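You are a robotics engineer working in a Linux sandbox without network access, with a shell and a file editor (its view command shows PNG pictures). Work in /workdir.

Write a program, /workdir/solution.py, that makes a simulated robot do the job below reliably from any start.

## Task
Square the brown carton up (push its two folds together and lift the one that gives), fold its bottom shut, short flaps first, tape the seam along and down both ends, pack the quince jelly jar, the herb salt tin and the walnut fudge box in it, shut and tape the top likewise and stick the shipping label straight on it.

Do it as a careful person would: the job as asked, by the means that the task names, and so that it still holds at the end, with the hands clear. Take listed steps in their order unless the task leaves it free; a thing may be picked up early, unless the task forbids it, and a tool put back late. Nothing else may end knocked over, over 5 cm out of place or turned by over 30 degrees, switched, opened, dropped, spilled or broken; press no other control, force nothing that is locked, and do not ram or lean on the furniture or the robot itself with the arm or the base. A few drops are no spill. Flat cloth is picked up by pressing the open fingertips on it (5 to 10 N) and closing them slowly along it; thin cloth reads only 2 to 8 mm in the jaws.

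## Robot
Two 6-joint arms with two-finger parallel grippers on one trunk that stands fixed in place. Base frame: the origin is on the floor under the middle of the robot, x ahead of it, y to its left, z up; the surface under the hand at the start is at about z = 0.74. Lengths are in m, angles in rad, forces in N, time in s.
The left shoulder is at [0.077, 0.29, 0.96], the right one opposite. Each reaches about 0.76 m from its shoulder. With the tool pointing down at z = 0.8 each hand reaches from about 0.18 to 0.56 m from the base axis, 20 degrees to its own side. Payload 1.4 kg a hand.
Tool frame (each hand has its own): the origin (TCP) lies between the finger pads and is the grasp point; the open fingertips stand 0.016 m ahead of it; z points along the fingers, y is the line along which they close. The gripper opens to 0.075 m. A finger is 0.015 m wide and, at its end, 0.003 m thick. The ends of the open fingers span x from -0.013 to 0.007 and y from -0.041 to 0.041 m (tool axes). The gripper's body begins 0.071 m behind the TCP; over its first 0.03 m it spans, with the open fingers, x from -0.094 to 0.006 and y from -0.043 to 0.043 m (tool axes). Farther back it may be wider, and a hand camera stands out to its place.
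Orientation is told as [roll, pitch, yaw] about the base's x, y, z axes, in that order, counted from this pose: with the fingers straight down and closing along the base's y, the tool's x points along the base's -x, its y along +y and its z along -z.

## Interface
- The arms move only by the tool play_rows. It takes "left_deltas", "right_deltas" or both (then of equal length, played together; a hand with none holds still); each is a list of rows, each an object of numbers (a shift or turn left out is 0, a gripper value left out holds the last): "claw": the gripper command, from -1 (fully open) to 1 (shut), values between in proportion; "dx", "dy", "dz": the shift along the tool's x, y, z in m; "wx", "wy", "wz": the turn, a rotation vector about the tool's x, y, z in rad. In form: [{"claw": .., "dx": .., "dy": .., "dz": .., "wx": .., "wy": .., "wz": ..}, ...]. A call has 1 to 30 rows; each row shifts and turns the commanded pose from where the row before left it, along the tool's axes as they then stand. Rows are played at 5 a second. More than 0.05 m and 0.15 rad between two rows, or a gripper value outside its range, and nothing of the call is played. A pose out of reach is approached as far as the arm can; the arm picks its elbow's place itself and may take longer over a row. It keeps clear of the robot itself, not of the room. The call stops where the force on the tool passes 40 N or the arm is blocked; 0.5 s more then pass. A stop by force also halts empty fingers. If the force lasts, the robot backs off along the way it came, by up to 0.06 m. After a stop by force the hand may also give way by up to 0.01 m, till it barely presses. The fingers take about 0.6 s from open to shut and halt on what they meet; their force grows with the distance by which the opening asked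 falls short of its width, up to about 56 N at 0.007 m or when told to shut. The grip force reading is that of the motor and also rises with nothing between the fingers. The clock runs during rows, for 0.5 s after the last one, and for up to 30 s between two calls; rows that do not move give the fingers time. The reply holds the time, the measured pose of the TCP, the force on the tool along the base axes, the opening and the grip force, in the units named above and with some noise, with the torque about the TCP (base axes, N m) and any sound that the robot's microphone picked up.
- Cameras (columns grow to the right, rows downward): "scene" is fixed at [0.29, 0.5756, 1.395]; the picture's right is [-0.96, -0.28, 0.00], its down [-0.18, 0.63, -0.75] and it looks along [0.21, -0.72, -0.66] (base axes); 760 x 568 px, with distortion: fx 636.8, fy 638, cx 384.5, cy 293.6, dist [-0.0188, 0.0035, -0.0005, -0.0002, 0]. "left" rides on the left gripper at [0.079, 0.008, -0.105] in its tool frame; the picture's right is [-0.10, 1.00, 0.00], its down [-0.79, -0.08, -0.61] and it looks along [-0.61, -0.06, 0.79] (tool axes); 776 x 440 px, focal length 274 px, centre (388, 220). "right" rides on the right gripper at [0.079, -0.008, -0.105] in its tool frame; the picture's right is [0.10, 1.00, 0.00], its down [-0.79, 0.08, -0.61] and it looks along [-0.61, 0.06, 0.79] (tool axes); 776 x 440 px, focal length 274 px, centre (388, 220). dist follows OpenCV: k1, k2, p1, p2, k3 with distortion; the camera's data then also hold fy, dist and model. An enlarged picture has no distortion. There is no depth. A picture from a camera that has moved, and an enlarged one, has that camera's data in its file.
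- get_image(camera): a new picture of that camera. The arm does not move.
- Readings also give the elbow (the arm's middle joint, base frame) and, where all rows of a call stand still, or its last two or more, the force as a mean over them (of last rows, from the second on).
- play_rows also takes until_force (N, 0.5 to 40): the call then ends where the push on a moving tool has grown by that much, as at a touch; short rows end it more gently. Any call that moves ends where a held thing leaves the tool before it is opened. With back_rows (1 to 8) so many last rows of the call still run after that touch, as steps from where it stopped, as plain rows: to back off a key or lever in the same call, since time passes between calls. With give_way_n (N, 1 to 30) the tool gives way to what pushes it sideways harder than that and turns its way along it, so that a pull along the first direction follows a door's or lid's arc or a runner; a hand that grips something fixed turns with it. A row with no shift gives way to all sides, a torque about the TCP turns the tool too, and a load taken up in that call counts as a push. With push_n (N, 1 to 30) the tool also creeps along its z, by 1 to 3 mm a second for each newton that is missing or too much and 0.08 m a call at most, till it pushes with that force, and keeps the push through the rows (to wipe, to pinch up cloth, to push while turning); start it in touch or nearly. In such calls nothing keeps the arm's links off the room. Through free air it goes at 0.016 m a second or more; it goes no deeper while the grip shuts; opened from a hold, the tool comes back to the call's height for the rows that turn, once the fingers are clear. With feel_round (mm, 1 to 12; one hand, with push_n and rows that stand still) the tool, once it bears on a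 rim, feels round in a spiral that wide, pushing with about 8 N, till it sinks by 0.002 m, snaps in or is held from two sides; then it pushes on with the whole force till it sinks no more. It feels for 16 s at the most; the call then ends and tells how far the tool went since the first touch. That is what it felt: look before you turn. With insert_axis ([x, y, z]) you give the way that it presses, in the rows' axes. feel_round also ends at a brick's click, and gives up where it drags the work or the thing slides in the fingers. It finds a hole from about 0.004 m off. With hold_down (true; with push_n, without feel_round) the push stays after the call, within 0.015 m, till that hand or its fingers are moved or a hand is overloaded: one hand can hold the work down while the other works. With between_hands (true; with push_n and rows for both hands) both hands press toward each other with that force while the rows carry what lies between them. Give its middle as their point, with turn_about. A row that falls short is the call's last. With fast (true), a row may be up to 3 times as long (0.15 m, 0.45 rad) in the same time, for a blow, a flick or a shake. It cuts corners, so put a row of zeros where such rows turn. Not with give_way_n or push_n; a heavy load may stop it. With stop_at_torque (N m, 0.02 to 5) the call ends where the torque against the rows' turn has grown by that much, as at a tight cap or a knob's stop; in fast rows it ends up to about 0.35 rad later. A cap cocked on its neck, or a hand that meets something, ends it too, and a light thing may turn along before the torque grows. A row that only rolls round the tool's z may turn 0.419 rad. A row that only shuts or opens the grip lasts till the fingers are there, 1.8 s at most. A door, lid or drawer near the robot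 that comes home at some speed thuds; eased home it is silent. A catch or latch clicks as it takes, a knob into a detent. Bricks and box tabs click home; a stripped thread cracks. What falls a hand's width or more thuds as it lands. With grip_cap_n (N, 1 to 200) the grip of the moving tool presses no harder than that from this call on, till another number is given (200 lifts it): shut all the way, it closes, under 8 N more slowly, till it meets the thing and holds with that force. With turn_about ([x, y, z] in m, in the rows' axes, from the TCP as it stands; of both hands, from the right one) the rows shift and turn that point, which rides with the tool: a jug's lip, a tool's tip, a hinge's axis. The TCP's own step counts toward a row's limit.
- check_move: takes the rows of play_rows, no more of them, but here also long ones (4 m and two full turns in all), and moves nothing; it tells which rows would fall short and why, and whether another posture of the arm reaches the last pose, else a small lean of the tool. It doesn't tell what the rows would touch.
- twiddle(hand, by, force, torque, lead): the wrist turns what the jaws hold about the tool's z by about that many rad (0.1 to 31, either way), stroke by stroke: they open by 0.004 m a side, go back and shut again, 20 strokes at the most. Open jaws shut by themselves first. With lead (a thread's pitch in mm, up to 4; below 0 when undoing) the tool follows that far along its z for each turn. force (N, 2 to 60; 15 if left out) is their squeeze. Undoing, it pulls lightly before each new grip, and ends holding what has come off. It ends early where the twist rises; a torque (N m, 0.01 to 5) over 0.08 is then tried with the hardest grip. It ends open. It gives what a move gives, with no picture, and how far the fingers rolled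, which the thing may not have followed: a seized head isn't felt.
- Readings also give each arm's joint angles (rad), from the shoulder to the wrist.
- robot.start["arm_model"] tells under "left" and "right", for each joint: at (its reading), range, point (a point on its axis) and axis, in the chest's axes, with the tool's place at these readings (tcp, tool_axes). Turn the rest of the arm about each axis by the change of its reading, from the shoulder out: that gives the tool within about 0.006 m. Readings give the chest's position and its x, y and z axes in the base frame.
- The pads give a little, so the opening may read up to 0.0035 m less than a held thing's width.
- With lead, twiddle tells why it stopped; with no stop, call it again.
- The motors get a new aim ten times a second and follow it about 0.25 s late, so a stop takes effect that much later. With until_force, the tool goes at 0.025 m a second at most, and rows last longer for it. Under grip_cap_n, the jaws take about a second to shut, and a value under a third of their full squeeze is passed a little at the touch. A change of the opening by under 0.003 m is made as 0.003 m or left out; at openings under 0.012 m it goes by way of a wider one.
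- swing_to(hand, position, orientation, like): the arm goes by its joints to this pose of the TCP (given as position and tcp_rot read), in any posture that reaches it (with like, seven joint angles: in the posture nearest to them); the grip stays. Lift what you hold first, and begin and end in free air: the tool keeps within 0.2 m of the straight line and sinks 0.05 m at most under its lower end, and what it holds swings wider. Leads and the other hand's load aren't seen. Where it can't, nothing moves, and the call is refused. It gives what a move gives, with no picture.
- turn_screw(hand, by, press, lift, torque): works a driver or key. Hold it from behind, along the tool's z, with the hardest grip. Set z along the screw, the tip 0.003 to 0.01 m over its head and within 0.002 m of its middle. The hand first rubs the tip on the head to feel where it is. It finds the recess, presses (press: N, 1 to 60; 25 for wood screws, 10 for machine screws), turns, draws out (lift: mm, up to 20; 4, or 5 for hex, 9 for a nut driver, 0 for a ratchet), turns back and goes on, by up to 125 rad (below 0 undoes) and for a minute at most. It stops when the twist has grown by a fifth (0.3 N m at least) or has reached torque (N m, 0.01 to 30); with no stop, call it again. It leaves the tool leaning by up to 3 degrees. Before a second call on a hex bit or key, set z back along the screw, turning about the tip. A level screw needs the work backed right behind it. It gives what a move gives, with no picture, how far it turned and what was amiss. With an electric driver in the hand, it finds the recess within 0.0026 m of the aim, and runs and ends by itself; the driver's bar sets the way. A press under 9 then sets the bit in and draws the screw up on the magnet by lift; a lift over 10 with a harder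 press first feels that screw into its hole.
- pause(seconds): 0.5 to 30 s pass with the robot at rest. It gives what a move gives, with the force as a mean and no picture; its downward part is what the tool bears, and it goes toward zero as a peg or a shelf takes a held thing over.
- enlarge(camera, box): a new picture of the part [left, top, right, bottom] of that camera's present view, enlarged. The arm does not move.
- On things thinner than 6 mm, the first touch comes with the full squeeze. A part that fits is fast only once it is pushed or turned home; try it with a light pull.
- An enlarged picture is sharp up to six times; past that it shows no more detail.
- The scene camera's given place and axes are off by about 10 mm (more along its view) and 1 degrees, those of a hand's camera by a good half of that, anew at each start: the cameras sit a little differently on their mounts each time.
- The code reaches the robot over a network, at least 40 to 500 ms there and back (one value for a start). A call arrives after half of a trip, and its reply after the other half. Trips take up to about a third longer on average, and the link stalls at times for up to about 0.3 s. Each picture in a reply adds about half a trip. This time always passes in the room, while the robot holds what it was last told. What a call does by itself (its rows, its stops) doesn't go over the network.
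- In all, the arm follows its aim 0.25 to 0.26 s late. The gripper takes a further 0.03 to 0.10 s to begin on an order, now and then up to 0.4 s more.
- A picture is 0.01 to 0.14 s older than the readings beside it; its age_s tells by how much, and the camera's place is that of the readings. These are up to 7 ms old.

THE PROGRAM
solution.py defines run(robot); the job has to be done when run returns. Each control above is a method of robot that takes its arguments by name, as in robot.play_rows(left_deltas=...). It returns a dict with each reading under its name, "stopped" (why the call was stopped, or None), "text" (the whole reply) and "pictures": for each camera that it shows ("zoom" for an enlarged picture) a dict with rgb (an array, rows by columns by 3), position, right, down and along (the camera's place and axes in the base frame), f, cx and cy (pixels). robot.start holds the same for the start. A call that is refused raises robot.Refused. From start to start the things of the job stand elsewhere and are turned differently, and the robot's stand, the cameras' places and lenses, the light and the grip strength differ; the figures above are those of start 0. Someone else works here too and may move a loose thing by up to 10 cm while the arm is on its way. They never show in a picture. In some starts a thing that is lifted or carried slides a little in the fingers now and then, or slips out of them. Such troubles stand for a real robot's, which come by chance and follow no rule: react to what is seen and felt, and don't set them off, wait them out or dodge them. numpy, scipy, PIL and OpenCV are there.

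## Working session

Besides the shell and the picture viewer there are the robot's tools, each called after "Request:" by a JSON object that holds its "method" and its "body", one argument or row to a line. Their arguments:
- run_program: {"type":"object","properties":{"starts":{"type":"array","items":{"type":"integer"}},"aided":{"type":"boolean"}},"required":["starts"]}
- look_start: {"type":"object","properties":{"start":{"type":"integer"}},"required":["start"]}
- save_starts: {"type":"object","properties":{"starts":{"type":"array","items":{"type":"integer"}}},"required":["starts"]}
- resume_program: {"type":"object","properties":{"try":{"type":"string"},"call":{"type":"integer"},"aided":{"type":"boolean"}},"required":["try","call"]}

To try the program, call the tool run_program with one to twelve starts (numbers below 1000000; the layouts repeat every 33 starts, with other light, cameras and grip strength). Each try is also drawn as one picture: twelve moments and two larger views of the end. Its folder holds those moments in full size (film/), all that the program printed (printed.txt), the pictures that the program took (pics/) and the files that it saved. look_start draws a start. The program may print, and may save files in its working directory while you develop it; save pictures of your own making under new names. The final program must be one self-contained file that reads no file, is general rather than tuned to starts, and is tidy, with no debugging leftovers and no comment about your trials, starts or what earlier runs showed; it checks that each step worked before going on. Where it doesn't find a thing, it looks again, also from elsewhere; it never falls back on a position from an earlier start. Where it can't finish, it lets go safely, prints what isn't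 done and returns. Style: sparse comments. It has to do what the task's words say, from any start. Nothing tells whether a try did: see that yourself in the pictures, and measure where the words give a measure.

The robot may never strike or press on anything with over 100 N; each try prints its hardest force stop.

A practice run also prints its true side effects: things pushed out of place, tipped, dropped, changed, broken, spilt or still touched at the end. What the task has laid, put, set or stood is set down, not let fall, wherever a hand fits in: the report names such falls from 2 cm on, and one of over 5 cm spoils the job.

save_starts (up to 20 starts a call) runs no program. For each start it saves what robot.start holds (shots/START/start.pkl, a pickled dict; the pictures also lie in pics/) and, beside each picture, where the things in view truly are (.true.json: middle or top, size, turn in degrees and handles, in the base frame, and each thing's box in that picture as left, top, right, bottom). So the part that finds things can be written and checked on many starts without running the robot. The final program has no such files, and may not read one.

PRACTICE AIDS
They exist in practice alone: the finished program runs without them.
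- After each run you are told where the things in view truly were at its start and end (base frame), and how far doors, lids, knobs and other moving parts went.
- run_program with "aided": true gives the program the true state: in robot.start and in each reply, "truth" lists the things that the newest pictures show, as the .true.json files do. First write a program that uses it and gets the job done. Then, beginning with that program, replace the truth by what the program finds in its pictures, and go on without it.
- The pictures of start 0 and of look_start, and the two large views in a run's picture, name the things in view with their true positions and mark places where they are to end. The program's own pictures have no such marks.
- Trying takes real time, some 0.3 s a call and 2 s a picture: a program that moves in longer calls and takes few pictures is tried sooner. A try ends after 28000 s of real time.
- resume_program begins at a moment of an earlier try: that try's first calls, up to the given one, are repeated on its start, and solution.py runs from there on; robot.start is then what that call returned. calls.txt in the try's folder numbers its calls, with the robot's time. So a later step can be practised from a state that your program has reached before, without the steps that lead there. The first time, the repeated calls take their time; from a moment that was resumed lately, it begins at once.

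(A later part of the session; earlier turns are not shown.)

```bash
cd /workdir; for f in 037 044 051 052 058 063; do echo "#### $f"; cat dev/old_$f.py; done | cut -c1-330
```

```text
#### 037
import sys; sys.path.insert(0,'/workdir/dev')
from lab import *
def run(robot): start(robot,go2c,'/workdir/runs/036_start3/mark_square.pkl')
PAD=np.array([.003,-OPEN/2,.011]); REST=np.array([0,-.1,1.7,1.1,1.57,0])
def stage(g,F,c=None,**k): return F,g.solids(carton=(c or g.carton).solids(),**k)
def pick(g,tag,h,stages,fam,point,w=0,room=.015,skip=-.01):
    O,cost=fam; P=hand_points(w); H=pose(O,-O@point); k,m=best_of(h,H,stages,P[P[:,2]<skip],0,cost,room); told(tag,H[k],m); need(m>.3,tag); return H[k]
def truegun(g,cam='right'):
    g.call('get_image',camera=cam); t=g.truth['red tape gun']; print('  gun',t['centre'],t['yaw'],t.get('tilt'),t.get('foot_top_z'),g['right'].width,g['right'].felt)
def go(g):
    g.cheat_cal(); t=g.truth['brown carton']
    g.truth.setdefault('red tape gun',dict(centre=[.464,-.54,.769],yaw=0,size=[0,0,0])); g.things.update(true_solids(g.truth))
    c=Carton(planar(*t['centre'][:2],rad(t['yaw'])),rad(2)); g.believe(c)
    G0=planar(.464,-.54,0); G1=planar(.35,-.675,rad(27)); hold=shift([-.06,-.017,.012]); up=shift(EZ*.06)
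    H=hold@pick(g,'gun','right',[(u@G@hold,g.solids(without=['gun'])) for G in (G0,G1) for u in (np.eye(4),up)],variants(axes([.4,0,-1],-EX),(EY,12)),TIP,.05)
    g.travel(right=up@G0@H,left=fk('left',REST),jaws={'right':.055,'left':0}); truegun(g)
    g.move(right=G0@H,step=.02); g.settle('right'); g.grip('right',0); truegun(g)
    g.move(right=shift(EZ*.04)@G0@H,step=.015,pushes={'right':4*EZ}); g.peek('lifted',hands=['right']); g.call('pause',seconds=.5); truegun(g)
    g.move(right=[between(shift(EZ*.04)@G0,shift(EZ*.04)@G1,t)@H for t in (.5,1)]); truegun(g)
    g.move(right=G1@H,step=.01,pushes={'right':0*EZ}); g.grip('right',.055); g.move(right=up@G1@H); truegun(g); g.things['gun']=gun_solids(G1); g.mark('staged',G1=G1)
    go1(g)
def go1(g):
    c=g.carton; C=c.frame; D=shift([0,-.09,0])@C; F={'left':shift([-.111,0,0]),'right':shift([.256,0,0])}; H={}
    def S(h,X,out=0,up=0): return X@shift([SIDE[h]*out,0,up])@F[h]
    for h in HANDS:
        N=axes([.35,0,-1],-EX) if h=='left' else np.array([axes([0,0,-1],EX),axes([.5,0,-1],-EY)])
        H[h]=pick(g,'slide '+h,h,[stage(g,S(h,C,.008,.04)),stage(g,S(h,C,.008)),stage(g,S(h,D),c.but(D))],variants(N,(EY,15),(EX,45),(EZ,20)),TIP)
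    def both(X,out=0,up=0): return {h:S(h,X,out,up)@H[h] for h in HANDS}
    def sq(X,f,d): return {h:-SIDE[h]*X[:3,0]*f-EZ*d for h in HANDS}
    g.travel(**both(C,.008,.04),jaws={'right':0}); g.move(**both(C,.008,.002),step=.015,pushes=sq(C,0,1)); g.peek('down')
    g.move(**both(C,0,.002),step=.005,pushes=sq(C,2,1)); g.peek('squeezed')
    g.move(**both(D,0,.002),step=.012); g.peek('slid',c.but(D))
    g.move(**both(D,.01,.002),step=.01,pushes=sq(C,0,0)); g.move(**both(D,.01,.04)); c=g.peek('off'); g.mark('slid')
    go2(g)
def go2(g):
    c=g.carton; C=c.frame; ex,ey=C[:3,0],C[:3,1]
    pin=pick(g,'pin','left',[(at(C,[.022,y,z]),g.solids(without=['carton'])) for y,z in ((-.117,.004),(-.145,.03))],variants(axes([.4,.62,-1],-EX),(EX,7),([0,.85,.53],30),(EZ,12)),TIP,room=.012)
    def P(y,z): return at(C,[.022,y,z])@pin
    def fold(t,out=0,up=0):
        a=rad(np.interp(t,[2,5,18,50,100],[22,23,40,40,22])); W=c.but(frame=C,angle=rad(t)).wall('right')[0]
        return pose(C[:3,:3]@axes([-np.sin(a),0,-np.cos(a)],-EY),apply(W,[np.interp(t,[15,50,110,140],[.1415,.1285,.1285,.135]),-.072,-CARD])+out*ex+up*EZ)
    pad=pick(g,'pad','right',[(fold(*t),g.solids(without=['carton'])) for t in ((2,.01,.035),(2,.01),(18,),(50,),(48,.02,.04),(105,))],variants(np.eye(3),(EY,55),(EZ,14),(EX,7)),PAD,OPEN,.012)
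    def R(*a): return fold(*a)@pad
    g['right'].point=PAD
    g.travel(left=P(-.145,.03),right=R(2,.01,.035),jaws={'left':0,'right':OPEN})
    g.move(left=P(-.138,.012),right=R(2,.01,.015))
    g.move(left=P(-.136,.007),right=R(2,.006),step=.005); g.peek('before')
    g.move(left=P(-.117,.007),step=.005)
    g.move(left=P(-.117,.004),step=.005,pushes={'left':-8*EZ+2*ey}); c=g.peek('pin'); C=c.frame
    g.move(right=R(2),step=.005,pushes={'right':-2*ex-.4*ey})
    g.move(right=[R(t) for t in np.linspace(2,55,40)[1:]],step=.02,turn=.1); c=g.peek('arc',c.but(angle=rad(55))); g.check(c.angle>.7,'open')
    g.move(right=[R(t) for t in np.linspace(55,103,10)[1:]],step=.02,turn=.1); g.peek('arc',c.but(angle=rad(103)))
    g.move(right=[R(t,.004) for t in np.linspace(103,48,8)[1:]]+[R(48,.02,.04)],step=.025,pushes={'right':0*EZ}); g.press(left=0*EZ)
    g.move(left=P(-.15,.03)); c=g.peek('half',c.but(angle=rad(48))); g.mark('half'); go2b(g)
SLANT=np.array([-.017,0,.001])
def go2b(g):
    c=g.carton; ex=c.frame[:3,0]; d=.02; c2=c.but(shift(ex*d)@c.frame); A=shift([-.111,-.02,.002]); up=shift(-ex*.008+EZ*.03); left=shift(-ex*.008)
    def low(c,*ts): return [(at(c.frame@A,[0,0,0]),{k:v for k,v in g.solids(carton=c.but(angle=t).solids()).items() if k!='table'}) for t in ts]
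    cost=lambda R:.25*off(R,[.5,.3,-1])+2*np.maximum(0,off(R,-EZ)-1)
    H=told('shift',*choose('left',low(c,c.angle)+[stage(g,up@c.frame@A)],cost))
    H2=told('stop',*choose('left',low(c2,c.angle,1.63),lambda R:cost(R)+.15*np.arccos(np.clip((np.einsum('nij,ij->n',R,H[:3,:3])-1)/2,-1,1))))
    g.travel(left=up@c.frame@A@H2,right=fk('right',REST),jaws={'right':0})
    g.move(left=left@c.frame@A@H2,step=.012,pushes={'left':-1*EZ}); g.move(left=c2.frame@A@H2,step=.012,pushes={'left':-1*EZ+1.5*ex}); c=g.peek('shifted',c2); C=c.frame; ex=C[:3,0]
    def fold(t,out=0):
        W=c.but(angle=t).wall('back')[0]; return pose(C[:3,:3]@ry(-np.interp(t,[.8,2.4],[-.25,.05])),apply(W,[-.002,-.02,-.003]))@shift(unit([1,0,1])*out)
    K=pick(g,'hook','right',[stage(g,fold(t,.02),c.but(angle=t)) for t in (c.angle,1.7,2.5)],variants(axes(-EZ,EX),([1,0,-1],28),([1,0,1],58)),SLANT,skip=1); g['right'].point=SLANT
    g.travel(right=fold(c.angle,.025)@K)
    def push(t,r,f): return (C[:3,:3]@ry(-t))@[-r,0,f]
    g.move(right=fold(c.angle)@K,left=g['left'].aim,step=.01,pushes={'right':push(c.angle,2,.7),'left':2*ex-2*EZ}); g.peek('touch')
    g.move(right=[fold(t)@K for t in np.linspace(c.angle,1.2,5)],step=.015,pushes={'right':push(1.2,2.5,1.3)}); g.peek('69',c.but(angle=1.2))
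    g.move(right=[fold(t)@K for t in np.linspace(1.2,1.6,5)],step=.015,pushes={'right':push(1.6,4.5,1.7)}); g.peek('92',c.but(angle=1.6))
    g.press(left=-EZ*.5); g.move(left=[shift(-ex*.01+EZ*.005)@g['left'].aim,shift(-ex*.01+EZ*.005)@g['left'].aim@shift(-EZ*.03)],pushes={'left':0*EZ}); g.travel(left=fk('left',REST)); g.peek('alone')
    top=rad(139)
    g.move(right=[fold(t)@K for t in np.linspace(1.6,top,12)],step=.02,pushes={'right':push(top,1.5,2)}); g.check(g.peek('over',c.but(angle=top)).angle>2.2,'over')
    g.move(right=[fold(t)@K for t in np.linspace(top,rad(85),8)]+[fold(rad(85),.03)@K],step=.025,pushes={'right':0*EZ})
    c=g.peek('square',c.but(angle=rad(90))); g.mark('square'); g['right'].point=TIP
    g.check(abs(c.angle-np.pi/2)<.2,'square')
    go3(g)
def go2c(g):
    c=g.carton; C=c.frame
    def fold(t,out=0):
        W=c.but(angle=t).wall('back')[0]; return pose(C[:3,:3]@ry(-np.interp(t,[.8,2.4],[-.25,.05])),apply(W,[-.002,0,-.003]))@shift(unit([1,0,1])*out)
    K=pick(g,'hook','right',[stage(g,fold(t,.02),c.but(angle=t)) for t in (c.angle,1.7,2.6)],variants(axes(-EZ,EX),([1,0,-1],28),([1,0,1],58)),SLANT,skip=1); g['right'].point=SLANT
    def push(t,r,f): return (C[:3,:3]@ry(-t))@[-r,0,f]
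    g.move(right=fold(c.angle,.015)@K); g.move(right=fold(c.angle)@K,step=.01,pushes={'right':push(c.angle,4,.7)}); top=rad(149)
    g.move(right=[fold(t)@K for t in np.linspace(c.angle,top,12)],step=.02,pushes={'right':push(top,1.5,2.3)}); g.check(g.peek('over',c.but(angle=top)).angle>2.2,'over')
    g.move(right=[fold(t)@K for t in np.linspace(top,rad(92),8)]+[fold(rad(92),.03)@K],step=.025,pushes={'right':0*EZ})
    c=g.peek('square',c.but(angle=rad(90))); g.mark('square'); g['right'].point=TIP
    g.check(abs(c.angle-np.pi/2)<.1,'square'); go3(g)
def go3(g):
    c=g.carton; C=c.frame; ex,ey=C[:3,0],C[:3,1]; F={}; H={}
    for h in HANDS: F[h]=pose(C[:3,:3],apply(c.wall(h)[0],[SHORT/2,-.04,-CARD]))
    pivot=(F['left'][:3,3]+F['right'][:3,3])/2; lift=.12
    def hung(a): return c.but(shift(pivot+EZ*lift*min(1,a))@pose(rotv(-ex*a))@shift(-pivot)@C)
    for h in HANDS:
        out=shift(ex*SIDE[h]*.025)
        H[h]=told(h,*choose(h,[stage(g,out@F[h])]+[stage(g,shift(EZ*lift*min(1,a))@F[h],hung(a)) for a in (0,.7,1.57)],lambda R:.4*off(R,[-SIDE[h],0,0])))
    def both(out,up): return {h:shift(ex*SIDE[h]*out+EZ*up)@F[h]@H[h] for h in HANDS}
    g.travel(**both(.025,0),jaws={'right':0}); g.move(**both(.004,0),step=.01); g.settle(*HANDS)
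    def sq(f,w=0): return {h:-SIDE[h]*ex*f+EZ*w for h in HANDS}
    g.move(**both(0,0),step=.005,pushes=sq(5)); g.peek('squeezed')
    for up in (.04,.08,.12):
        g.move(**both(0,up),step=.012,pushes=sq(5,.3)); g.peek(f'up {up}',hung(up*13),frame=C)
    g.mark('hang',F=F,H=H)
#### 044
import sys; sys.path.insert(0,'/workdir/dev')
from lab import *
def run(robot): start(robot,go,'/workdir/runs/035_start3/mark_half.pkl')
REST=np.array([0,-.1,1.7,1.1,1.57,0])
def pinches(slants,places,depth):
    L=np.array([(a,u,s) for a in slants for u in places for s in (-1,1)]); a,u,s=L.T
    z=np.c_[np.sin(rad(a)),-np.cos(rad(a)),0*a]; y=s[:,None]*EZ; R=np.stack([np.cross(y,z),y,z],-1)
    return L,pose(R,np.c_[u,0*u+FLAP-depth,0*u]-R@TIP)
EDGE=np.array([0,.053+FLAP,0])
def tilted(E,t): return E@pose(rx(-t))@shift(-EDGE)
def stage(g,c,k,bend,out=0,hand=None):
    c=c.but(flaps={k:bend}); return c.flap(*k)@shift(EY*out),g.solids(hand,carton=c.solids(without=[k]))
def standing(c,M,yaw,th,up=0):
    s=c.but(tilted(planar(0,0,yaw),np.pi/2),th); return s.but(shift([*(M-s.middle()[:2]),up])@s.frame)
def go(g):
    g.things['gun']=gun_solids(g.keep['G1'])
    c=g.carton; k=('back','bottom'); j=('front','bottom'); E0=c.frame@shift(EDGE); th=c.angle
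    M=np.array([.45,-.18]); up=shift(EZ*.03); L,H=pinches(range(-48,49,8),(-.06,-.03,0,.03,.06),.035); P=hand_points(.02); best=(-9,); B=rad(-18)
    for h,yaw,b0 in (('right',rad(135),rad(-40)),('right',rad(135),rad(-50))):
        S=standing(c,M,yaw,th); E1=S.frame@shift(EDGE)@pose(rx(np.pi/2))
        steps=[(tilted(E0,0),b0),(tilted(E0,B-b0),B),(up@tilted(between(E0,E1,.5),rad(50)),B),(up@tilted(E1,rad(72)),B),(tilted(E1,rad(72)),B),(S.frame,B)]
        shear=[standing(c,M,yaw,rad(t),.006) for t in np.linspace(deg(th),150,12)]
        A=c.flap(*k)@shift(EY*FLAP)@pose(rx(b0))@shift([0,-FLAP,-.022]); st=[(shift(EZ*.015-c.frame[:3,1]*.035)@A,g.solids(carton=c.solids([k])))]+[stage(g,c.but(F),k,b) for F,b in steps]+[stage(g,s,k,B) for s in (shear[5],shear[-1])]
        i,m=best_of(h,H,st,P,0,abs(L[:,1])*2+abs(L[:,0])*.002,.012); print(h,L[i],m)
        if m>best[0]: best=(m,h,yaw,S,steps,shear,H[i],A@H[i])
    m,h,yaw,S,steps,shear,HR,A=best; need(m>.3,'pinch'); o=other_of(h)
    def R(F,b): return {h:c.but(F).flap(*k,b)@HR}
    g['right'].point=TIP
    g.travel(**{o:fk(o,REST),h:shift(EZ*.015-c.frame[:3,1]*.035)@A},jaws={h:OPEN,o:.05}); g.move(**{h:A},step=.015); g.peek('round',hands=[h])
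    b0=steps[0][1]; rel=np.linspace(-b0,0,7); path=[]; ws=[]
    for r in rel:
        t=(-b0-r)*.7; F=c.but(tilted(E0,t)).flap(*k,-(-b0-r)*.3); w=.035*np.sin(r)+.004
        path.append(F@shift(EY*FLAP)@pose(rx(-r))@shift([0,-FLAP,-(w-.004)/2])@HR); ws.append(w)
    g.play({h:[between(A,path[0],.5),path[0],path[0]]+path+[path[-1]]*2},{h:[ws[0]+.004]*3+ws[1:-1]+[0]}); g.peek('closed',hands=[h]); print(g[h].width)
    g.move(**{h:[R(*s)[h] for s in steps[2:4]]},step=.03); g.peek('hang',hands=[h])
    g.move(**R(*steps[4]),step=.02); g.move(**R(*steps[5]),step=.02); c2=g.peek('stand',S,hands=[h]); print('   want',describe(S)); g.mark('stand',HR=HR)
    g.check(c2.frame[2,1]<-.9,'stand')
    st=[stage(g,c2,j,B,d,o) for d in (.04,0)]+[stage(g,s,j,B) for s in (shear[5],shear[-1])]
    i,m=best_of(o,H,st,P,0,abs(L[:,1])*2+abs(L[:,0])*.002,.012); print(o,L[i],m); HL=H[i]; why(o,HL,st,P)
    A=c2.flap(*j,0)@shift(EY*FLAP)@pose(rx(B))@shift(-EY*FLAP)@HL
    g.travel(**{o:A@shift(-EZ*.05)},jaws={o:.06}); g.move(**{o:A},step=.02); g.move(**{o:c2.flap(*j,B)@HL},jaws={o:0}); g.peek('both'); print(g[o].width)
    def both(ss): return {o:[s.flap(*j,B)@HL for s in ss],h:[s.flap(*k,B)@HR for s in ss]}
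    g.move(**both(shear[:1]),step=.01); g.peek('up')
    g.move(**both(shear[1:6]),step=.02); g.peek('mid',shear[5]); g.move(**both(shear[6:]),step=.02); g.peek('over',shear[-1])
    g.move(**both(shear[:5:-1]+[standing(c,M,yaw,rad(88),u) for u in (.006,0)]),step=.02); g.peek('back',standing(c,M,yaw,rad(88)))
    g.play({h:[g[h].aim]*3 for h in HANDS},{h:.05 for h in HANDS}); g.move(**{h:shift(EZ*.012)@g[h].aim@shift(-EZ*.075) for h in HANDS}); g.peek('free'); g.mark('square'); go2(g)
W=.04
def padders(g,keys,angles,r=.055):
    c=g.carton; sq=c.but(angle=np.pi/2); L=np.array([(a,b,s) for a in range(-48,49,8) for b in range(0,61,6) for s in (-1,1)]); a,b,s=L.T
    z=np.c_[np.sin(rad(a)),-np.cos(rad(a)),0*a]; y=s[:,None]*EZ; R=rx(-rad(b))@np.stack([np.cross(y,z),y,z],-1)
    pts=np.c_[0*s+.003,-s*W/2,0*s+.014]; O=pose(R,-(R@pts[...,None])[...,0]); P=hand_points(W); P=P[P[:,2]<-.012]
    mid={h:c.flap(*keys[h],0)[:3,3] for h in HANDS}; F={}
    for h in HANDS: F[h]=pose(axes(mid[other_of(h)]-mid[h],c.flap(*keys[h],0)[:3,0]),mid[h])
    def spot(h,a,out=0,up=0): return F[h]@shift(rx(rad(a))@[0,r+up,-CARD/2-out])
    def state(a): return c.but(flaps={k:rad(a) for k in keys.values()})
    H={}
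    for h in HANDS*2:
        o=other_of(h); st=[(spot(h,*t),{**g.solids(carton=state(t[0]).solids([keys[h]])),**(arm_solids(o,spot(o,*t)@H[o],W) if o in H else {})}) for t in [(0,.025,.03)]+[(a,) for a in angles]]
        i,m=best_of(h,O,st,P,0,np.abs(a)*.003+np.abs(b-15)*.006,.015); H[h]=O[i]; g[h].point=pts[i]; print(h,L[i],m)
    return (lambda aa,*t:{h:[spot(h,a,*t)@H[h] for a in aa] for h in keys}),state,lambda a,f:{h:F[h][:3,:3]@rx(rad(a))@EZ*f for h in HANDS}
def go2(g):
    keys={'left':('right','bottom'),'right':('left','bottom')}
    P,state,push=padders(g,keys,(0,45,90,120))
    g.travel(**{h:p[0] for h,p in P([0],.025,.03).items()},jaws={h:W for h in HANDS}); g.move(**P([0],.008),step=.015); g.settle(*HANDS); g.peek('there'); a0=0
    for a,f in ((8,2.5),(30,3.3),(55,3.3),(75,3.3),(95,3.3),(115,3.3),(140,3.3)):
        g.move(**P(np.linspace(a0,a,4)),step=.012,pushes=push(a,f)); a0=a; c=g.peek(f'{a}',state(a)); g.check(c.angle>1.15 and min(c.flaps[k] for k in keys.values())>rad(a-45),'square')
    g.move(**P(np.linspace(a0,65,8)),step=.02,pushes=push(0,0)); g.peek('released',state(85))
    g.mark('short')
#### 051
import sys; sys.path.insert(0,'/workdir/dev')
from lab import *
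def run(robot): start(robot,go,'/workdir/runs/047_start3/mark_short.pkl')
def pinches(slants,places,depth):
    L=np.array([(a,u,s) for a in slants for u in places for s in (-1,1)]); a,u,s=L.T
    z=np.c_[np.sin(rad(a)),-np.cos(rad(a)),0*a]; y=s[:,None]*EZ; R=np.stack([np.cross(y,z),y,z],-1)
    return L,pose(R,np.c_[u,0*u+FLAP-depth,0*u]-R@TIP)
FRONT,BACK=('front','bottom'),('back','bottom'); SHORTS=[('left','bottom'),('right','bottom')]
def go(g):
    g.move(**{h:g[h].aim@shift(-EZ*.03) for h in HANDS})
    c=g.carton; B=c.frame@pose(np.c_[EX,EZ,-EY],inv(c.frame)[:3,:3]@(c.middle()-c.frame[:3,3])-EY*LID)   # x near end, y to back, z up
    def state(f,b,s=100): return c.but(flaps={FRONT:rad(f),BACK:rad(b),**{k:rad(s) for k in SHORTS}})
    # right: holds the short flaps
    L=np.array([(b,v) for b in range(10,41,5) for v in (.025,.035,.045)]); O=np.array([pose(R,np.array([0,v,-.03])-R@TIP) for b,v in L for R in [rx(-rad(b))@axes(-EZ,EY)]])
    P=hand_points(OPEN); st=[(B@shift([0,.015,.07]),g.solids(carton=state(0,-15,80).solids()))]+[(B,g.solids(carton=state(f,-15).solids(SHORTS))) for f in (0,40,75)]
    i,m=best_of('right',O,st,P,0,L[:,0]*.002,.012); print('hold',L[i],m); why('right',O[i],st,P); HOLD=B@O[i]
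    L,O=pinches(range(56,97,8),(-.08,-.07),.018); P=hand_points(.01); other=arm_solids('right',HOLD,OPEN)
    st=[(c.flap(*FRONT,rad(f)),{**g.solids(carton=state(f,0).solids([FRONT,*SHORTS])),**other}) for f in (0,40,70)]
    i,m=best_of('left',O,st,P,0,np.abs(L[:,0]-80)*.002,.012); print('pinch',L[i],m); why('left',O[i],st,P); HP=O[i]
    g['left'].point=g['right'].point=TIP; A=c.flap(*FRONT)@HP
    g.travel(left=A@shift(-EZ*.045),right=shift(EZ*.02)@HOLD@shift(-EZ*.05),jaws={'left':.04,'right':OPEN}); g.move(left=A,step=.015); g.settle(*HANDS)
    g.play({'left':[A]*4},{'left':[.02,.01,0,0]}); g.peek('pinched'); print(g['left'].width)
    g.move(right=[shift(EZ*.008)@HOLD@shift(-EZ*.04),HOLD],step=.015,pushes={'right':-EZ*2}); g.peek('held',state(0,0))
    for a0,a1 in ((0,25),(25,50),(50,78)):
        g.move(left=[c.flap(*FRONT,rad(t))@HP for t in np.linspace(a0,a1,4)],step=.012,pushes={'left':-EZ*a1/40}); c2=g.peek(f'roll {a1}',state(a1,0)); g.check(c2.flaps[FRONT]>rad(a1-20),'roll')
    g.move(right=HOLD@shift(-EZ*.06),pushes={'right':0*EZ}); g.believe(state(75,0,90)); g.peek('out'); g.mark('rolled',HP=HP,B=B); go2(g)
def go2(g):
    c=g.carton; W=.04; r=.056
    def state(f,b): return c.but(flaps={FRONT:rad(f),BACK:rad(b)})
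    L=np.array([(a,b,s) for a in range(-32,33,8) for b in range(12,49,6) for s in (-1,1)]); a,b,s=L.T
    z=np.c_[np.sin(rad(a)),-np.cos(rad(a)),0*a]; y=s[:,None]*EZ; R=rx(-rad(b))@np.stack([np.cross(y,z),y,z],-1)
    pts=np.c_[0*s+.003,-s*W/2,0*s+.014]; O=pose(R,-(R@pts[...,None])[...,0]); P=hand_points(W); P=P[P[:,2]<-.012]
    F=shift(c.frame[:3,0]*-.01)@c.flap(*BACK,0)
    def spot(a,out=0,up=0): return F@shift(rx(rad(a))@[0,r+up,-CARD/2-out])
    st=[(spot(*t),g.solids('right',carton=state(75,t[0]).solids([BACK]))) for t in [(0,.018,.03),(0,),(45,),(90,)]]
    i,m=best_of('right',O,st,P,0,np.abs(a)*.003+np.abs(b-20)*.01,.015); print('pad',L[i],m); H=O[i]; why('right',H,st,P); g['right'].point=pts[i]
    g.travel(right=spot(-5,.018,.03)@H,jaws={'right':W}); g.move(right=spot(-5,.012)@H,step=.015); a0=-5
    for a1,f in ((20,2),(55,3.5),(90,5)):
        g.move(right=[spot(t)@H for t in np.linspace(a0,a1,4)],step=.012,pushes={'right':F[:3,:3]@rx(rad(a1))@EZ*f}); a0=a1; c2=g.peek(f'back {a1}',state(75,a1)); g.check(c2.flaps[BACK]>rad(a1-30),'back')
    g.play({'left':[g['left'].aim]*3},{'left':.012},{'left':0*EZ}); g.move(left=g['left'].aim@shift(-EZ*.05),step=.015); c=g.peek('left out'); g.mark('shut')
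#### 052
import sys; sys.path.insert(0,'/workdir/dev')
from lab import *
def run(robot): start(robot,go,'/workdir/runs/051_start3/mark_rolled.pkl')
def pinches(slants,places,depth):
    L=np.array([(a,u,s) for a in slants for u in places for s in (-1,1)]); a,u,s=L.T
    z=np.c_[np.sin(rad(a)),-np.cos(rad(a)),0*a]; y=s[:,None]*EZ; R=np.stack([np.cross(y,z),y,z],-1)
    return L,pose(R,np.c_[u,0*u+FLAP-depth,0*u]-R@TIP)
FRONT,BACK=('front','bottom'),('back','bottom'); SHORTS=[('left','bottom'),('right','bottom')]
def lid(c): return c.frame@pose(np.c_[EX,EZ,-EY],inv(c.frame)[:3,:3]@(c.middle()-c.frame[:3,3])-EY*LID)
def gun_at(s,z,gam):
    c,n=np.cos(rad(gam)),np.sin(rad(gam)); R=np.array([[-c,-n,0],[0,0,1],[-n,c,0]]); return pose(R,np.array([s,0,z])-R@ROLLER)
E=.1205; PATH=[(-E-.02,-.045,76),(-E,-.045,76),(-E,0,76),(-.1085,.012,76),(-.05,.012,66),(0,.012,54),(.05,.012,42),(.1085,.012,30),(E,0,30),(E,-.06,30),(E,-.06,55)]
def go(g):
    c=g.carton; B=lid(c); HP=g.keep['HP']
    def state(f,b): return c.but(flaps={FRONT:rad(f),BACK:rad(b)})
    L=np.array([(t,x) for t in range(0,46,5) for x in (-.06,-.075,-.09)]); O=np.array([pose(R,np.array([x,-.017,.008])-R@TIP) for t,x in L for R in [axes([np.sin(rad(t)),0,-np.cos(rad(t))],EX)]]); G1=g.keep['G1']
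    st=[(u@B@gun_at(*p),g.solids(without=['gun'],carton=state(90,90).but(u@c.frame).solids())) for p in PATH for u in (np.eye(4),shift(-EZ*.072))]+[(G1,g.solids(without=['gun']))]
    i,m=best_of('right',O,st,hand_points(.022)[10:],.012,np.abs(L[:,1]+.06)*3,.012); print('gun',L[i],m); HG=O[i]
    if DRY: why('right',HG,st[:-1:2]+st[-1:],hand_points(.022))
    g.travel(right=shift(EZ*.07)@G1@HG,jaws={'right':.055})
    g.play({'left':[g['left'].aim]*3},{'left':.02},{'left':0*EZ}); g.move(left=[c.flap(*FRONT,rad(62))@HP,c.flap(*FRONT,rad(55))@HP@shift(-EZ*.05)],step=.02); c=g.peek('let go',state(45,0))
    L,O=pinches(range(-96,-55,8),(.08,.07),.018); P=hand_points(.01)
    st=[(c.flap(*BACK,rad(b)),g.solids('left',carton=state(50,b).solids([BACK,*SHORTS]))) for b in (0,40,70)]
    i,m=best_of('left',O,st,P,0,np.abs(L[:,0]+80)*.002,.012); print('pinch',L[i],m); why('left',O[i],st,P); HP=O[i]; A=c.flap(*BACK)@HP
    g.travel(left=A@shift(-EZ*.045),jaws={'left':.04}); g.move(left=A,step=.015); g.settle('left'); g.play({'left':[A]*4},{'left':[.02,.01,0,0]}); g.press(left=-EZ*2.5)
    for a0,a1 in ((0,25),(25,50),(50,78)):
        g.move(left=[c.flap(*BACK,rad(t))@HP for t in np.linspace(a0,a1,4)],step=.012); c2=g.peek(f'roll {a1}',state(45,a1),hands=['left']); g.check(c2.flaps[BACK]>rad(a1-20),'roll')
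    g.call('pause',seconds=4)
    g.play({'left':[g['left'].aim]*3},{'left':.02},{'left':0*EZ}); g.move(left=[c.flap(*BACK,rad(62))@HP,c.flap(*BACK,rad(55))@HP@shift(-EZ*.05)],step=.02); c=g.peek('let go',state(45,45)); g.mark('rolled',HG=HG); go2(g)
def go2(g):
    c=g.carton; B=lid(c); HG=g.keep['HG']; shut=c.but(flaps={FRONT:rad(90),BACK:rad(90)})
    L=np.array([(t,s) for t in range(30,76,5) for s in (.04,.06,.08)]); O=np.array([pose(R,np.array([s,0,0])-R@[.005,0,.016]) for t,s in L for R in [axes([-np.sin(rad(t)),0,-np.cos(rad(t))],EX)]])
    P=hand_points(.03); st=[(B@shift(EZ*.07),g.solids())]+[(B,{**g.solids(carton=shut.solids([FRONT,BACK,*SHORTS])),**gun_solids(B@gun_at(*p)),**arm_solids('right',B@gun_at(*p)@HG,.022)}) for p in PATH[:5]]
    i,m=best_of('left',O,st,P,0,L[:,0]*.004+L[:,1]*2,.02); print('hold',L[i],m); why('left',O[i],st,P); H=O[i]; g['left'].point=np.array([.005,0,.016])
    r=.058; aa=rad(np.r_[np.linspace(40,90,14),90,90]); ws=np.minimum(OPEN,2*(.0742-r*np.sin(aa)+.00175*np.cos(aa))); path=[B@shift(EZ*(r*np.cos(a)))@H for a in aa]
    g.travel(left=B@shift(EZ*.08)@H,jaws={'left':OPEN}); g.move(left=B@shift(EZ*.05)@H); g.settle('left'); g.peek('over',frame=B,hands=['left'])
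    g.play({'left':path[:4]},{'left':ws[:4]},{'left':-EZ*5}); g.peek('down',frame=B,hands=['left'])
    g.play({'left':path[4:9]},{'left':ws[4:9]},{'left':-EZ*8}); g.peek('down',frame=B,hands=['left'])
    g.play({'left':path[9:]},{'left':ws[9:]},{'left':-EZ*10}); c=g.peek('down',shut,frame=B,hands=['left'])
    if min(c.flaps[FRONT],c.flaps[BACK])<rad(87): g.press(left=-EZ*13); g.peek('more',frame=B,hands=['left'])
    g.mark('held')
#### 058
import sys; sys.path.insert(0,'/workdir/dev')
from lab import *
def run(robot): start(robot,go,'/workdir/runs/052_start3/mark_held.pkl')
def pinches(slants,places,depth):
    L=np.array([(a,u,s) for a in slants for u in places for s in (-1,1)]); a,u,s=L.T
    z=np.c_[np.sin(rad(a)),-np.cos(rad(a)),0*a]; y=s[:,None]*EZ; R=np.stack([np.cross(y,z),y,z],-1)
    return L,pose(R,np.c_[u,0*u+FLAP-depth,0*u]-R@TIP)
FRONT,BACK=('front','bottom'),('back','bottom'); SHORTS=[('left','bottom'),('right','bottom')]
def lid(c): return c.frame@pose(np.c_[EX,EZ,-EY],inv(c.frame)[:3,:3]@(c.middle()-c.frame[:3,3])-EY*LID)
def gun_at(s,z,gam):
    c,n=np.cos(rad(gam)),np.sin(rad(gam)); R=np.array([[-c,-n,0],[0,0,1],[-n,c,0]]); return pose(R,np.array([s,0,z])-R@ROLLER)
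E=.1205; PATH=[(-E-.02,-.045,76),(-E,-.045,76),(-E,0,76),(-.1085,.012,76),(-.05,.012,66),(0,.012,54),(.05,.012,42),(.1085,.012,30),(E,0,30),(E,-.06,30),(E,-.06,55)]
SEEN=set()
def report(g,tag,B,HG):
    g.peek(tag,frame=B,hands=HANDS)
    for t in g.newest:
        if t['name']=='red tape gun': print('    gun err',mm(B[:3,:3].T@(np.array(t['centre'])-apply(g['right'].now()@inv(HG),[0,0,.029]))),'handle',mm(B[:3,:3].T@(np.array(t['handles'][0])-apply(g['right'].now()@inv(HG),[-.094,-.017,.029]))),t['tilt'],t['foot_top_z'])
        elif t['name'] not in SEEN and ('tape' in t['name'] or 'strip' in t['name']): print('   ',t)
def gun_true(g,tag,HG):
    if DRY: return
    g.call('get_image',camera='right')
    for t in g.newest:
        if t['name']=='red tape gun':
            G=g['right'].now()@inv(HG); print('  ',tag,g.t,'in hand: centre',mm(apply(inv(G),t['centre'])),'handle',mm(apply(inv(G),t['handles'][0])),t.get('tilt'),t.get('yaw'),t['foot_top_z'],g['right'].width)
def go(g):
    c=g.carton; B=lid(c); HG=shift([.015,0,0])@g.keep['HG']; G1=planar(.348,-.669,rad(27)); R=g['right']; X=B[:3,0]
    g.move(right=shift(EZ*.07)@G1@HG); g.move(right=G1@HG,step=.02); g.settle('right'); gun_true(g,'open',HG); g.grip('right',0); print(R.width); del g.things['gun']
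    HG=inv(G1)@R.now(); gun_true(g,'shut',HG); R.carry(apply(inv(HG),GUN),4.5,apply(inv(HG),[.02,0,.029])); R.point=apply(inv(HG),ROLLER)
    g.move(right=shift(EZ*.06)@G1@HG,step=.02); gun_true(g,'lifted',HG)
    def at(*p): return B@gun_at(*p)@HG
    path=g.path_to('right',at(-E-.03,-.06,76),0,g.solids('right'))
    for part in np.array_split(path,4):
        cut=g.play({'right':list(part)}); gun_true(g,'way',HG); g.check(not cut,'cut')
    g.settle('right'); report(g,'before',B,HG); g.mark('ready',HG=HG,B=B)
#### 063
import sys; sys.path.insert(0,'/workdir/dev')
from lab import *
def run(robot): start(robot,go2,'/workdir/runs/062_start3/mark_half.pkl')
def pinches(slants,places,depth):
    L=np.array([(a,u,s) for a in slants for u in places for s in (-1,1)]); a,u,s=L.T
    z=np.c_[np.sin(rad(a)),-np.cos(rad(a)),0*a]; y=s[:,None]*EZ; R=np.stack([np.cross(y,z),y,z],-1)
    return L,pose(R,np.c_[u,0*u+FLAP-depth,0*u]-R@TIP)
FRONT,BACK=('front','bottom'),('back','bottom'); SHORTS=[('left','bottom'),('right','bottom')]
def lid(c): return c.frame@pose(np.c_[EX,EZ,-EY],inv(c.frame)[:3,:3]@(c.middle()-c.frame[:3,3])-EY*LID)
def gun_at(s,z,gam):
    c,n=np.cos(rad(gam)),np.sin(rad(gam)); R=np.array([[-c,-n,0],[0,0,1],[-n,c,0]]); return pose(R,np.array([s,0,z])-R@ROLLER)
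E=.1205; PATH=[(-E-.02,-.045,76),(-E,-.045,76),(-E,0,76),(-.1085,.012,76),(-.05,.012,66),(0,.012,54),(.05,.012,42),(.1085,.012,30),(E,0,30),(E,-.06,30),(E,-.06,55)]
SEEN=set()
def report(g,tag,B,HG):
    g.peek(tag,frame=B,hands=HANDS)
    for t in g.newest:
        if t['name']=='red tape gun': print('    gun err',mm(B[:3,:3].T@(np.array(t['centre'])-apply(g['right'].now()@inv(HG),[0,0,.029]))),'handle',mm(B[:3,:3].T@(np.array(t['handles'][0])-apply(g['right'].now()@inv(HG),[-.094,-.017,.029]))),t['tilt'],t['foot_top_z'])
        elif t['name'] not in SEEN and ('tape' in t['name'] or 'strip' in t['name']): print('   ',t)
def tools(g):
    B,HG=g.keep['B'],g.keep['HG']; X=B[:3,0]
    def at(*p): return B@gun_at(*p)@HG
    def legs(*L): g.check(not g.trace('right',[(at(s*1e-3,z*1e-3,gam),X*fx+EZ*fz,n) for s,z,gam,fx,fz,n in L]),'cut'); g.peek(str(L[-1][:3]),frame=B)
    def zoom(b=[300,130,560,325]): g.call('enlarge',camera='scene',box=b)
    return B,HG,X,at,legs,zoom
def go(g):
    g.call('pause',seconds=.5); g.check(g['right'].width>.015,'gun lost')
    g.keep['HG']=HG=shift([0,0,-.003])@g.keep['HG']; g['right'].point=apply(inv(HG),ROLLER); g.keep['B']=g.keep['B']@shift([-.003,0,.001]); L=g['left']
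    B,HG,X,at,legs,zoom=tools(g); e=120.5
    g.press(left=-EZ*17)
    legs((-e-15,-62,84,0,0,4),(-e,-62,84,1.5,0,4),(-e,-62,84,5.5,0,4),(-e,-62,84,5.5,.5,1),(-e,-8,84,5.5,.8,8))
    legs((-e,-8,84,1.5,.5,3),(-e+2,6,84,1.5,.3,2),(-110,9,83,1.5,-.5,2),(-110,8.4,82,2.7,-5,3))
    legs((-110,9,82,1,-.5,3),(-97,13,80,1,0,3),(-97,12,80,.5,-6,3),(-60,12,68,.5,-6,5)); zoom()
    def arm(p): return arm_solids('right',at(*p),.022)
    def with_gun(p): return {**g.solids(),**gun_solids(B@gun_at(*p)),**arm(p)}
    P0=B@shift([.04,-.053,0]); LATE=PATH[4:]
    H,m=choose('left',[(P0,with_gun(p)) for p in LATE]+[(P0,arm(p),-EZ*15) for p in LATE]+[(shift(EZ*.03)@P0,with_gun(LATE[0]))],lambda R:off(B[:3,:3]@R,-EZ)*.6); told('press',H,m,P0)
    g.press(left=0*EZ); g.move(left=shift(EZ*.03)@L.aim); L.point=TIP; g.travel(left=shift(EZ*.03)@P0@H,jaws={'left':0}); g.move(left=P0@H,step=.01,pushes={'left':-EZ*3}); g.press(left=-EZ*15); g.peek('left on',frame=B); g.mark('half'); go2(g)
def go2(g):
    B,HG,X,at,legs,zoom=tools(g); e=120.5
    g.call('pause',seconds=.5); g.check(g['right'].width>.015,'gun lost'); R=g['right']; L=g['left']
    ALL=[((-.05,.012,66),-6*EZ),((.05,.012,48),-6*EZ),((.11,.01,42),0*X),((.1205,-.03,31),-5.5*X),((.1205,-.062,30),-5.5*X),((.1205,-.062,58),-4*X),((.145,-.062,58),0*X)]
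    TA=[fk('right',R.asked(ik('right',at(*p))[0],f)) for p,f in ALL]; P0=B@shift([.055,-.053,0])
    st=[(P0,{**g.solids(),**gun_solids(B@gun_at(*p))}) for p,f in ALL[:5]]+[(P0,grown({**arm_solids('right',T,.022),**gun_solids(T@inv(HG))},.02),-EZ*15) for T in TA[1:]]
    H,m=choose('left',st,lambda R:off(B[:3,:3]@R,-EZ)*.4); told('press',H,m,P0)
    g.press(left=0*EZ); g.move(left=shift(EZ*.025)@L.aim); g.travel(left=shift(EZ*.025)@P0@H); g.move(left=P0@H,step=.01,pushes={'left':-EZ*3}); g.press(left=-EZ*15); g.peek('left on',frame=B)
    legs((0,12,56,.5,-6,6),(50,12,48,.5,-6,5),(98,12,43,.5,-6,5))
    legs((100,12,42,.5,-2,2),(110,8.4,42,0,-1.5,2),(110,8.4,42,-1.8,-5,3))
    legs((111,9,41,0,-1,3),(e+1,3,39,0,-.3,2),(e,-9,36,-1,-.3,2),(e,-9,36,-5.5,-.5,4))
    legs((e,-30,31,-5.5,-.8,4),(e,-62,30,-5.5,-.8,4)); g.mark('down')
    for gam in (38,46,54,62): legs((e,-62,gam,-4.5,-.3,3))
    legs((e,-62,62,0,0,3),(e+25,-62,62,0,0,4)); zoom(); g.call('get_image',camera='left'); g.mark('cut')
    g.move(right=[at(.145,.04,50),at(-.08,.04,70)]); B0=B; g.keep['B']=B@shift([0,.045,0]); B,HG,X,at,legs,zoom=tools(g)
    legs((-90,12,70,0,-1,4),(-90,12,70,0,-6,3),(-80,12,70,.5,-6,3)); s=-80
    for d in (15,25,35,45):
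        legs((s,12,65,0,-1,3),(s+d,12,60,.3,-1,4),(s+d,12,60,.3,-6,3),(s+d+8,12,60,.5,-6,3)); s+=d+8
    legs((s,12,60,0,0,3),(s,30,60,0,0,3),(s+20,30,55,0,0,3)); zoom()
```

```bash
cd /workdir; cat tmp/t64.py; cat tmp/dry.sh dev/dry.py; ls runs/063_start3 runs/063_start3/film; cat solution.py
```

```text
import sys,json; sys.path.insert(0,'/workdir/dev')
from lab import *
k=pickle.load(open('/workdir/runs/063_start3/mark_cut.pkl','rb')); g=Lab.__new__(Lab); g.__dict__.update(k); B0=k['keep']['B']; c0=g.carton
print(list(g.things))
M0=B0@shift([0,0,-.075])
def squeezes(sign,width):
    L=np.array([(b,p,f) for b in range(0,81,10) for p in range(-60,121,10) for f in (-1,1)]); b,p,f=L.T; b=rad(b); p=rad(p)
    t=np.c_[0*p,-np.cos(p),-np.sin(p)]; n=-sign*EX
    z=np.cos(b)[:,None]*n+np.sin(b)[:,None]*t; x=f[:,None]*(np.sin(b)[:,None]*n-np.cos(b)[:,None]*t); R=np.stack([x,np.cross(z,x),z],-1)
    tip=np.where(f[:,None]>0,[.0065,0,.016],[-.002,0,.016])
    return L,pose(R,[sign*.1085,0,.02]-(R@tip[...,None])[...,0])
P=hand_points(.05); grace=np.maximum(0,.02-.4*np.linalg.norm((P-TIP)[:,[0,2]],axis=1))
for dx,dy,dyaw in ((0,0,0),(0,0,-20),(0,0,-35),(-.02,-.04,0),(-.02,-.04,-20),(0,-.04,-35)):
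  for az0 in (0,8):
    Ms=M0@pose(rz(rad(az0))); path=[]
    for t,h in ((0,0),(0,.04),(.25,.05),(.5,.05),(.75,.03),(1,.01),(1,-.03)):
        path.append(shift([dx*t,dy*t,h])@Ms@pose(rz(rad(dyaw*t))@rx(t*np.pi/2)))
    out=[]
    for hand,sign in (('left',1),('right',-1)):
        L,O=squeezes(sign,.05); st=[(T,g.solids(carton=c0.but(T@inv(M0)@c0.frame).solids())) for T in path]
        i,m=best_of(hand,O,st,P,grace,L[:,0]*.002); out.append(f'{hand} {L[i]} {m:.2f}')
        if dx==dy==dyaw==az0==0: why(hand,O[i],st,P,grace)
    print(dx,dy,dyaw,az0,*out)
#!/bin/bash
cd /workdir; timeout 550 python3 dev/dry.py ${1:-3} 2>&1 | cut -c1-${3:-250} | tail -${2:-60}
"""dry run: python3 dev/dry.py START  (kinematic dummy, blank pictures)"""
import sys,os,json,pickle,runpy; sys.path.insert(0,'/workdir/dev')
from kin import *
class Dummy:
    class Refused(Exception): pass
    def __init__(s,n):
        s.start=pickle.load(open(f'/workdir/shots/{n}/start.pkl','rb')); T={}
        for c in ['scene','left','right']:
            for t in json.load(open(f'/workdir/shots/{n}/pics/000_{c}.true.json'))['things']: T[t['name']]=t
        s.start['truth']=list(T.values())
        s.T={h:pose(rpy(s.start[h+'_tcp_rot']),s.start[h+'_position']) for h in SIDE}; s.t=0; s.w={h:.075 for h in SIDE}
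        s.X={}
        for h in SIDE:
            p=s.start['pictures'][h]; s.X[h]=inv(s.T[h])@pose(np.c_[p['right'],p['down'],p['along']],p['position'])
    def reply(s):
        r=dict(stopped=None,text='',time=round(s.t,1),pictures={})
        for h in SIDE:
            r[h+'_position']=list(s.T[h][:3,3]); r[h+'_tcp_rot']=list(Rotation.from_matrix(s.T[h][:3,:3]@DOWN).as_euler('xyz'))
            r[h+'_force']=[0,0,0]; r[h+'_moment']=[0,0,0]; r[h+'_width']=s.w[h]; r[h+'_grip_force']=0
        return r
    def play_rows(s,left_deltas=None,right_deltas=None,**k):
        for h,rows in (('left',left_deltas),('right',right_deltas)):
            for r in rows or []:
                v=np.array([r.get(k,0) for k in ('dx','dy','dz','wx','wy','wz')]); s.T[h]=s.T[h]@pose(rotv(v[3:]),v[:3])
                if 'claw' in r: s.w[h]=round((1-r['claw'])*.0375,4)
        s.t+=.7+.2*len(left_deltas or right_deltas); return s.reply()
    def swing_to(s,hand,position,orientation): s.T[hand]=pose(rpy(orientation),position); s.t+=2; return s.reply()
    def check_move(s,**k): return dict(text='',stopped=None)
    def pause(s,seconds): s.t+=seconds; return s.reply()
    def get_image(s,camera):
        p=dict(s.start['pictures'][camera])
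        if camera in SIDE:
            C=s.T[camera]@s.X[camera]; p.update(position=C[:3,3],right=C[:3,0],down=C[:3,1],along=C[:3,2])
        return dict(stopped=None,pictures={camera:p})
    def enlarge(s,camera,box): return dict(stopped=None,pictures={'zoom':s.get_image(camera)['pictures'][camera]})
if __name__=='__main__':
    os.makedirs('/tmp/dry',exist_ok=True); os.chdir('/tmp/dry'); os.environ['DRY']='1'
    d=Dummy(int(sys.argv[1])); runpy.run_path('/workdir/solution.py')['run'](d); print('dry ok',d.t)
runs/063_start3:
calls.txt
film
film.png
mark_cut.pkl
mark_down.pkl
pics
printed.txt
solution.py

runs/063_start3/film:
00_233s.png
01_258s.png
02_269s.png
03_276s.png
04_282s.png
05_285s.png
06_287s.png
07_291s.png
08_302s.png
09_309s.png
10_313s.png
11_316s.png
import sys; sys.path.insert(0,'/workdir/dev')
from lab import *
def run(robot): start(robot,go2,'/workdir/runs/062_start3/mark_half.pkl')
def pinches(slants,places,depth):
    L=np.array([(a,u,s) for a in slants for u in places for s in (-1,1)]); a,u,s=L.T
    z=np.c_[np.sin(rad(a)),-np.cos(rad(a)),0*a]; y=s[:,None]*EZ; R=np.stack([np.cross(y,z),y,z],-1)
    return L,pose(R,np.c_[u,0*u+FLAP-depth,0*u]-R@TIP)
FRONT,BACK=('front','bottom'),('back','bottom'); SHORTS=[('left','bottom'),('right','bottom')]
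def lid(c): return c.frame@pose(np.c_[EX,EZ,-EY],inv(c.frame)[:3,:3]@(c.middle()-c.frame[:3,3])-EY*LID)
def gun_at(s,z,gam):
    c,n=np.cos(rad(gam)),np.sin(rad(gam)); R=np.array([[-c,-n,0],[0,0,1],[-n,c,0]]); return pose(R,np.array([s,0,z])-R@ROLLER)
E=.1205; PATH=[(-E-.02,-.045,76),(-E,-.045,76),(-E,0,76),(-.1085,.012,76),(-.05,.012,66),(0,.012,54),(.05,.012,42),(.1085,.012,30),(E,0,30),(E,-.06,30),(E,-.06,55)]
SEEN=set()
def report(g,tag,B,HG):
    g.peek(tag,frame=B,hands=HANDS)
    for t in g.newest:
        if t['name']=='red tape gun': print('    gun err',mm(B[:3,:3].T@(np.array(t['centre'])-apply(g['right'].now()@inv(HG),[0,0,.029]))),'handle',mm(B[:3,:3].T@(np.array(t['handles'][0])-apply(g['right'].now()@inv(HG),[-.094,-.017,.029]))),t['tilt'],t['foot_top_z'])
        elif t['name'] not in SEEN and ('tape' in t['name'] or 'strip' in t['name']): print('   ',t)
def tools(g):
    B,HG=g.keep['B'],g.keep['HG']; X=B[:3,0]
    def at(*p): return B@gun_at(*p)@HG
    def legs(*L): g.check(not g.trace('right',[(at(s*1e-3,z*1e-3,gam),X*fx+EZ*fz,n) for s,z,gam,fx,fz,n in L]),'cut'); g.peek(str(L[-1][:3]),frame=B)
    def zoom(b=[300,130,560,325]): g.call('enlarge',camera='scene',box=b)
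    return B,HG,X,at,legs,zoom
def go(g):
    g.call('pause',seconds=.5); g.check(g['right'].width>.015,'gun lost')
    g.keep['HG']=HG=shift([0,0,-.003])@g.keep['HG']; g['right'].point=apply(inv(HG),ROLLER); g.keep['B']=g.keep['B']@shift([-.003,0,.001]); L=g['left']
    B,HG,X,at,legs,zoom=tools(g); e=120.5
    g.press(left=-EZ*17)
    legs((-e-15,-62,84,0,0,4),(-e,-62,84,1.5,0,4),(-e,-62,84,5.5,0,4),(-e,-62,84,5.5,.5,1),(-e,-8,84,5.5,.8,8))
    legs((-e,-8,84,1.5,.5,3),(-e+2,6,84,1.5,.3,2),(-110,9,83,1.5,-.5,2),(-110,8.4,82,2.7,-5,3))
    legs((-110,9,82,1,-.5,3),(-97,13,80,1,0,3),(-97,12,80,.5,-6,3),(-60,12,68,.5,-6,5)); zoom()
    def arm(p): return arm_solids('right',at(*p),.022)
    def with_gun(p): return {**g.solids(),**gun_solids(B@gun_at(*p)),**arm(p)}
    P0=B@shift([.04,-.053,0]); LATE=PATH[4:]
    H,m=choose('left',[(P0,with_gun(p)) for p in LATE]+[(P0,arm(p),-EZ*15) for p in LATE]+[(shift(EZ*.03)@P0,with_gun(LATE[0]))],lambda R:off(B[:3,:3]@R,-EZ)*.6); told('press',H,m,P0)
    g.press(left=0*EZ); g.move(left=shift(EZ*.03)@L.aim); L.point=TIP; g.travel(left=shift(EZ*.03)@P0@H,jaws={'left':0}); g.move(left=P0@H,step=.01,pushes={'left':-EZ*3}); g.press(left=-EZ*15); g.peek('left on',frame=B); g.mark('half'); go2(g)
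def go2(g):
    B,HG,X,at,legs,zoom=tools(g); e=120.5
    g.call('pause',seconds=.5); g.check(g['right'].width>.015,'gun lost'); R=g['right']; L=g['left']
    ALL=[((-.05,.012,66),-6*EZ),((.05,.012,48),-6*EZ),((.11,.01,42),0*X),((.1205,-.03,31),-5.5*X),((.1205,-.062,30),-5.5*X),((.1205,-.062,58),-4*X),((.145,-.062,58),0*X)]
    TA=[fk('right',R.asked(ik('right',at(*p))[0],f)) for p,f in ALL]; P0=B@shift([.055,-.053,0])
    st=[(P0,{**g.solids(),**gun_solids(B@gun_at(*p))}) for p,f in ALL[:5]]+[(P0,grown({**arm_solids('right',T,.022),**gun_solids(T@inv(HG))},.02),-EZ*15) for T in TA[1:]]
    H,m=choose('left',st,lambda R:off(B[:3,:3]@R,-EZ)*.4); told('press',H,m,P0)
    g.press(left=0*EZ); g.move(left=shift(EZ*.025)@L.aim); g.travel(left=shift(EZ*.025)@P0@H); g.move(left=P0@H,step=.01,pushes={'left':-EZ*3}); g.press(left=-EZ*15); g.peek('left on',frame=B)
    legs((0,12,56,.5,-6,6),(50,12,48,.5,-6,5),(98,12,43,.5,-6,5))
    legs((100,12,42,.5,-2,2),(110,8.4,42,0,-1.5,2),(110,8.4,42,-1.8,-5,3))
    legs((111,9,41,0,-1,3),(e+1,3,39,0,-.3,2),(e,-9,36,-1,-.3,2),(e,-9,36,-5.5,-.5,4))
    legs((e,-30,31,-5.5,-.8,4),(e,-62,30,-5.5,-.8,4)); g.mark('down')
    for gam in (38,46,54,62): legs((e,-62,gam,-4.5,-.3,3))
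    legs((e,-62,62,0,0,3),(e+25,-62,62,0,0,4)); zoom(); g.call('get_image',camera='left'); g.mark('cut')
    g.move(right=[at(.145,.04,50),at(-.08,.04,70)]); B0=B; g.keep['B']=B@shift([0,.045,0]); B,HG,X,at,legs,zoom=tools(g)
    legs((-90,12,70,0,-1,4),(-90,12,70,0,-6,3),(-80,12,70,.5,-6,3)); s=-80
    for d in (15,25,35,45):
        legs((s,12,65,0,-1,3),(s+d,12,60,.3,-1,4),(s+d,12,60,.3,-6,3),(s+d+8,12,60,.5,-6,3)); s+=d+8
    legs((s,12,60,0,0,3),(s,30,60,0,0,3),(s+20,30,55,0,0,3)); zoom()
```

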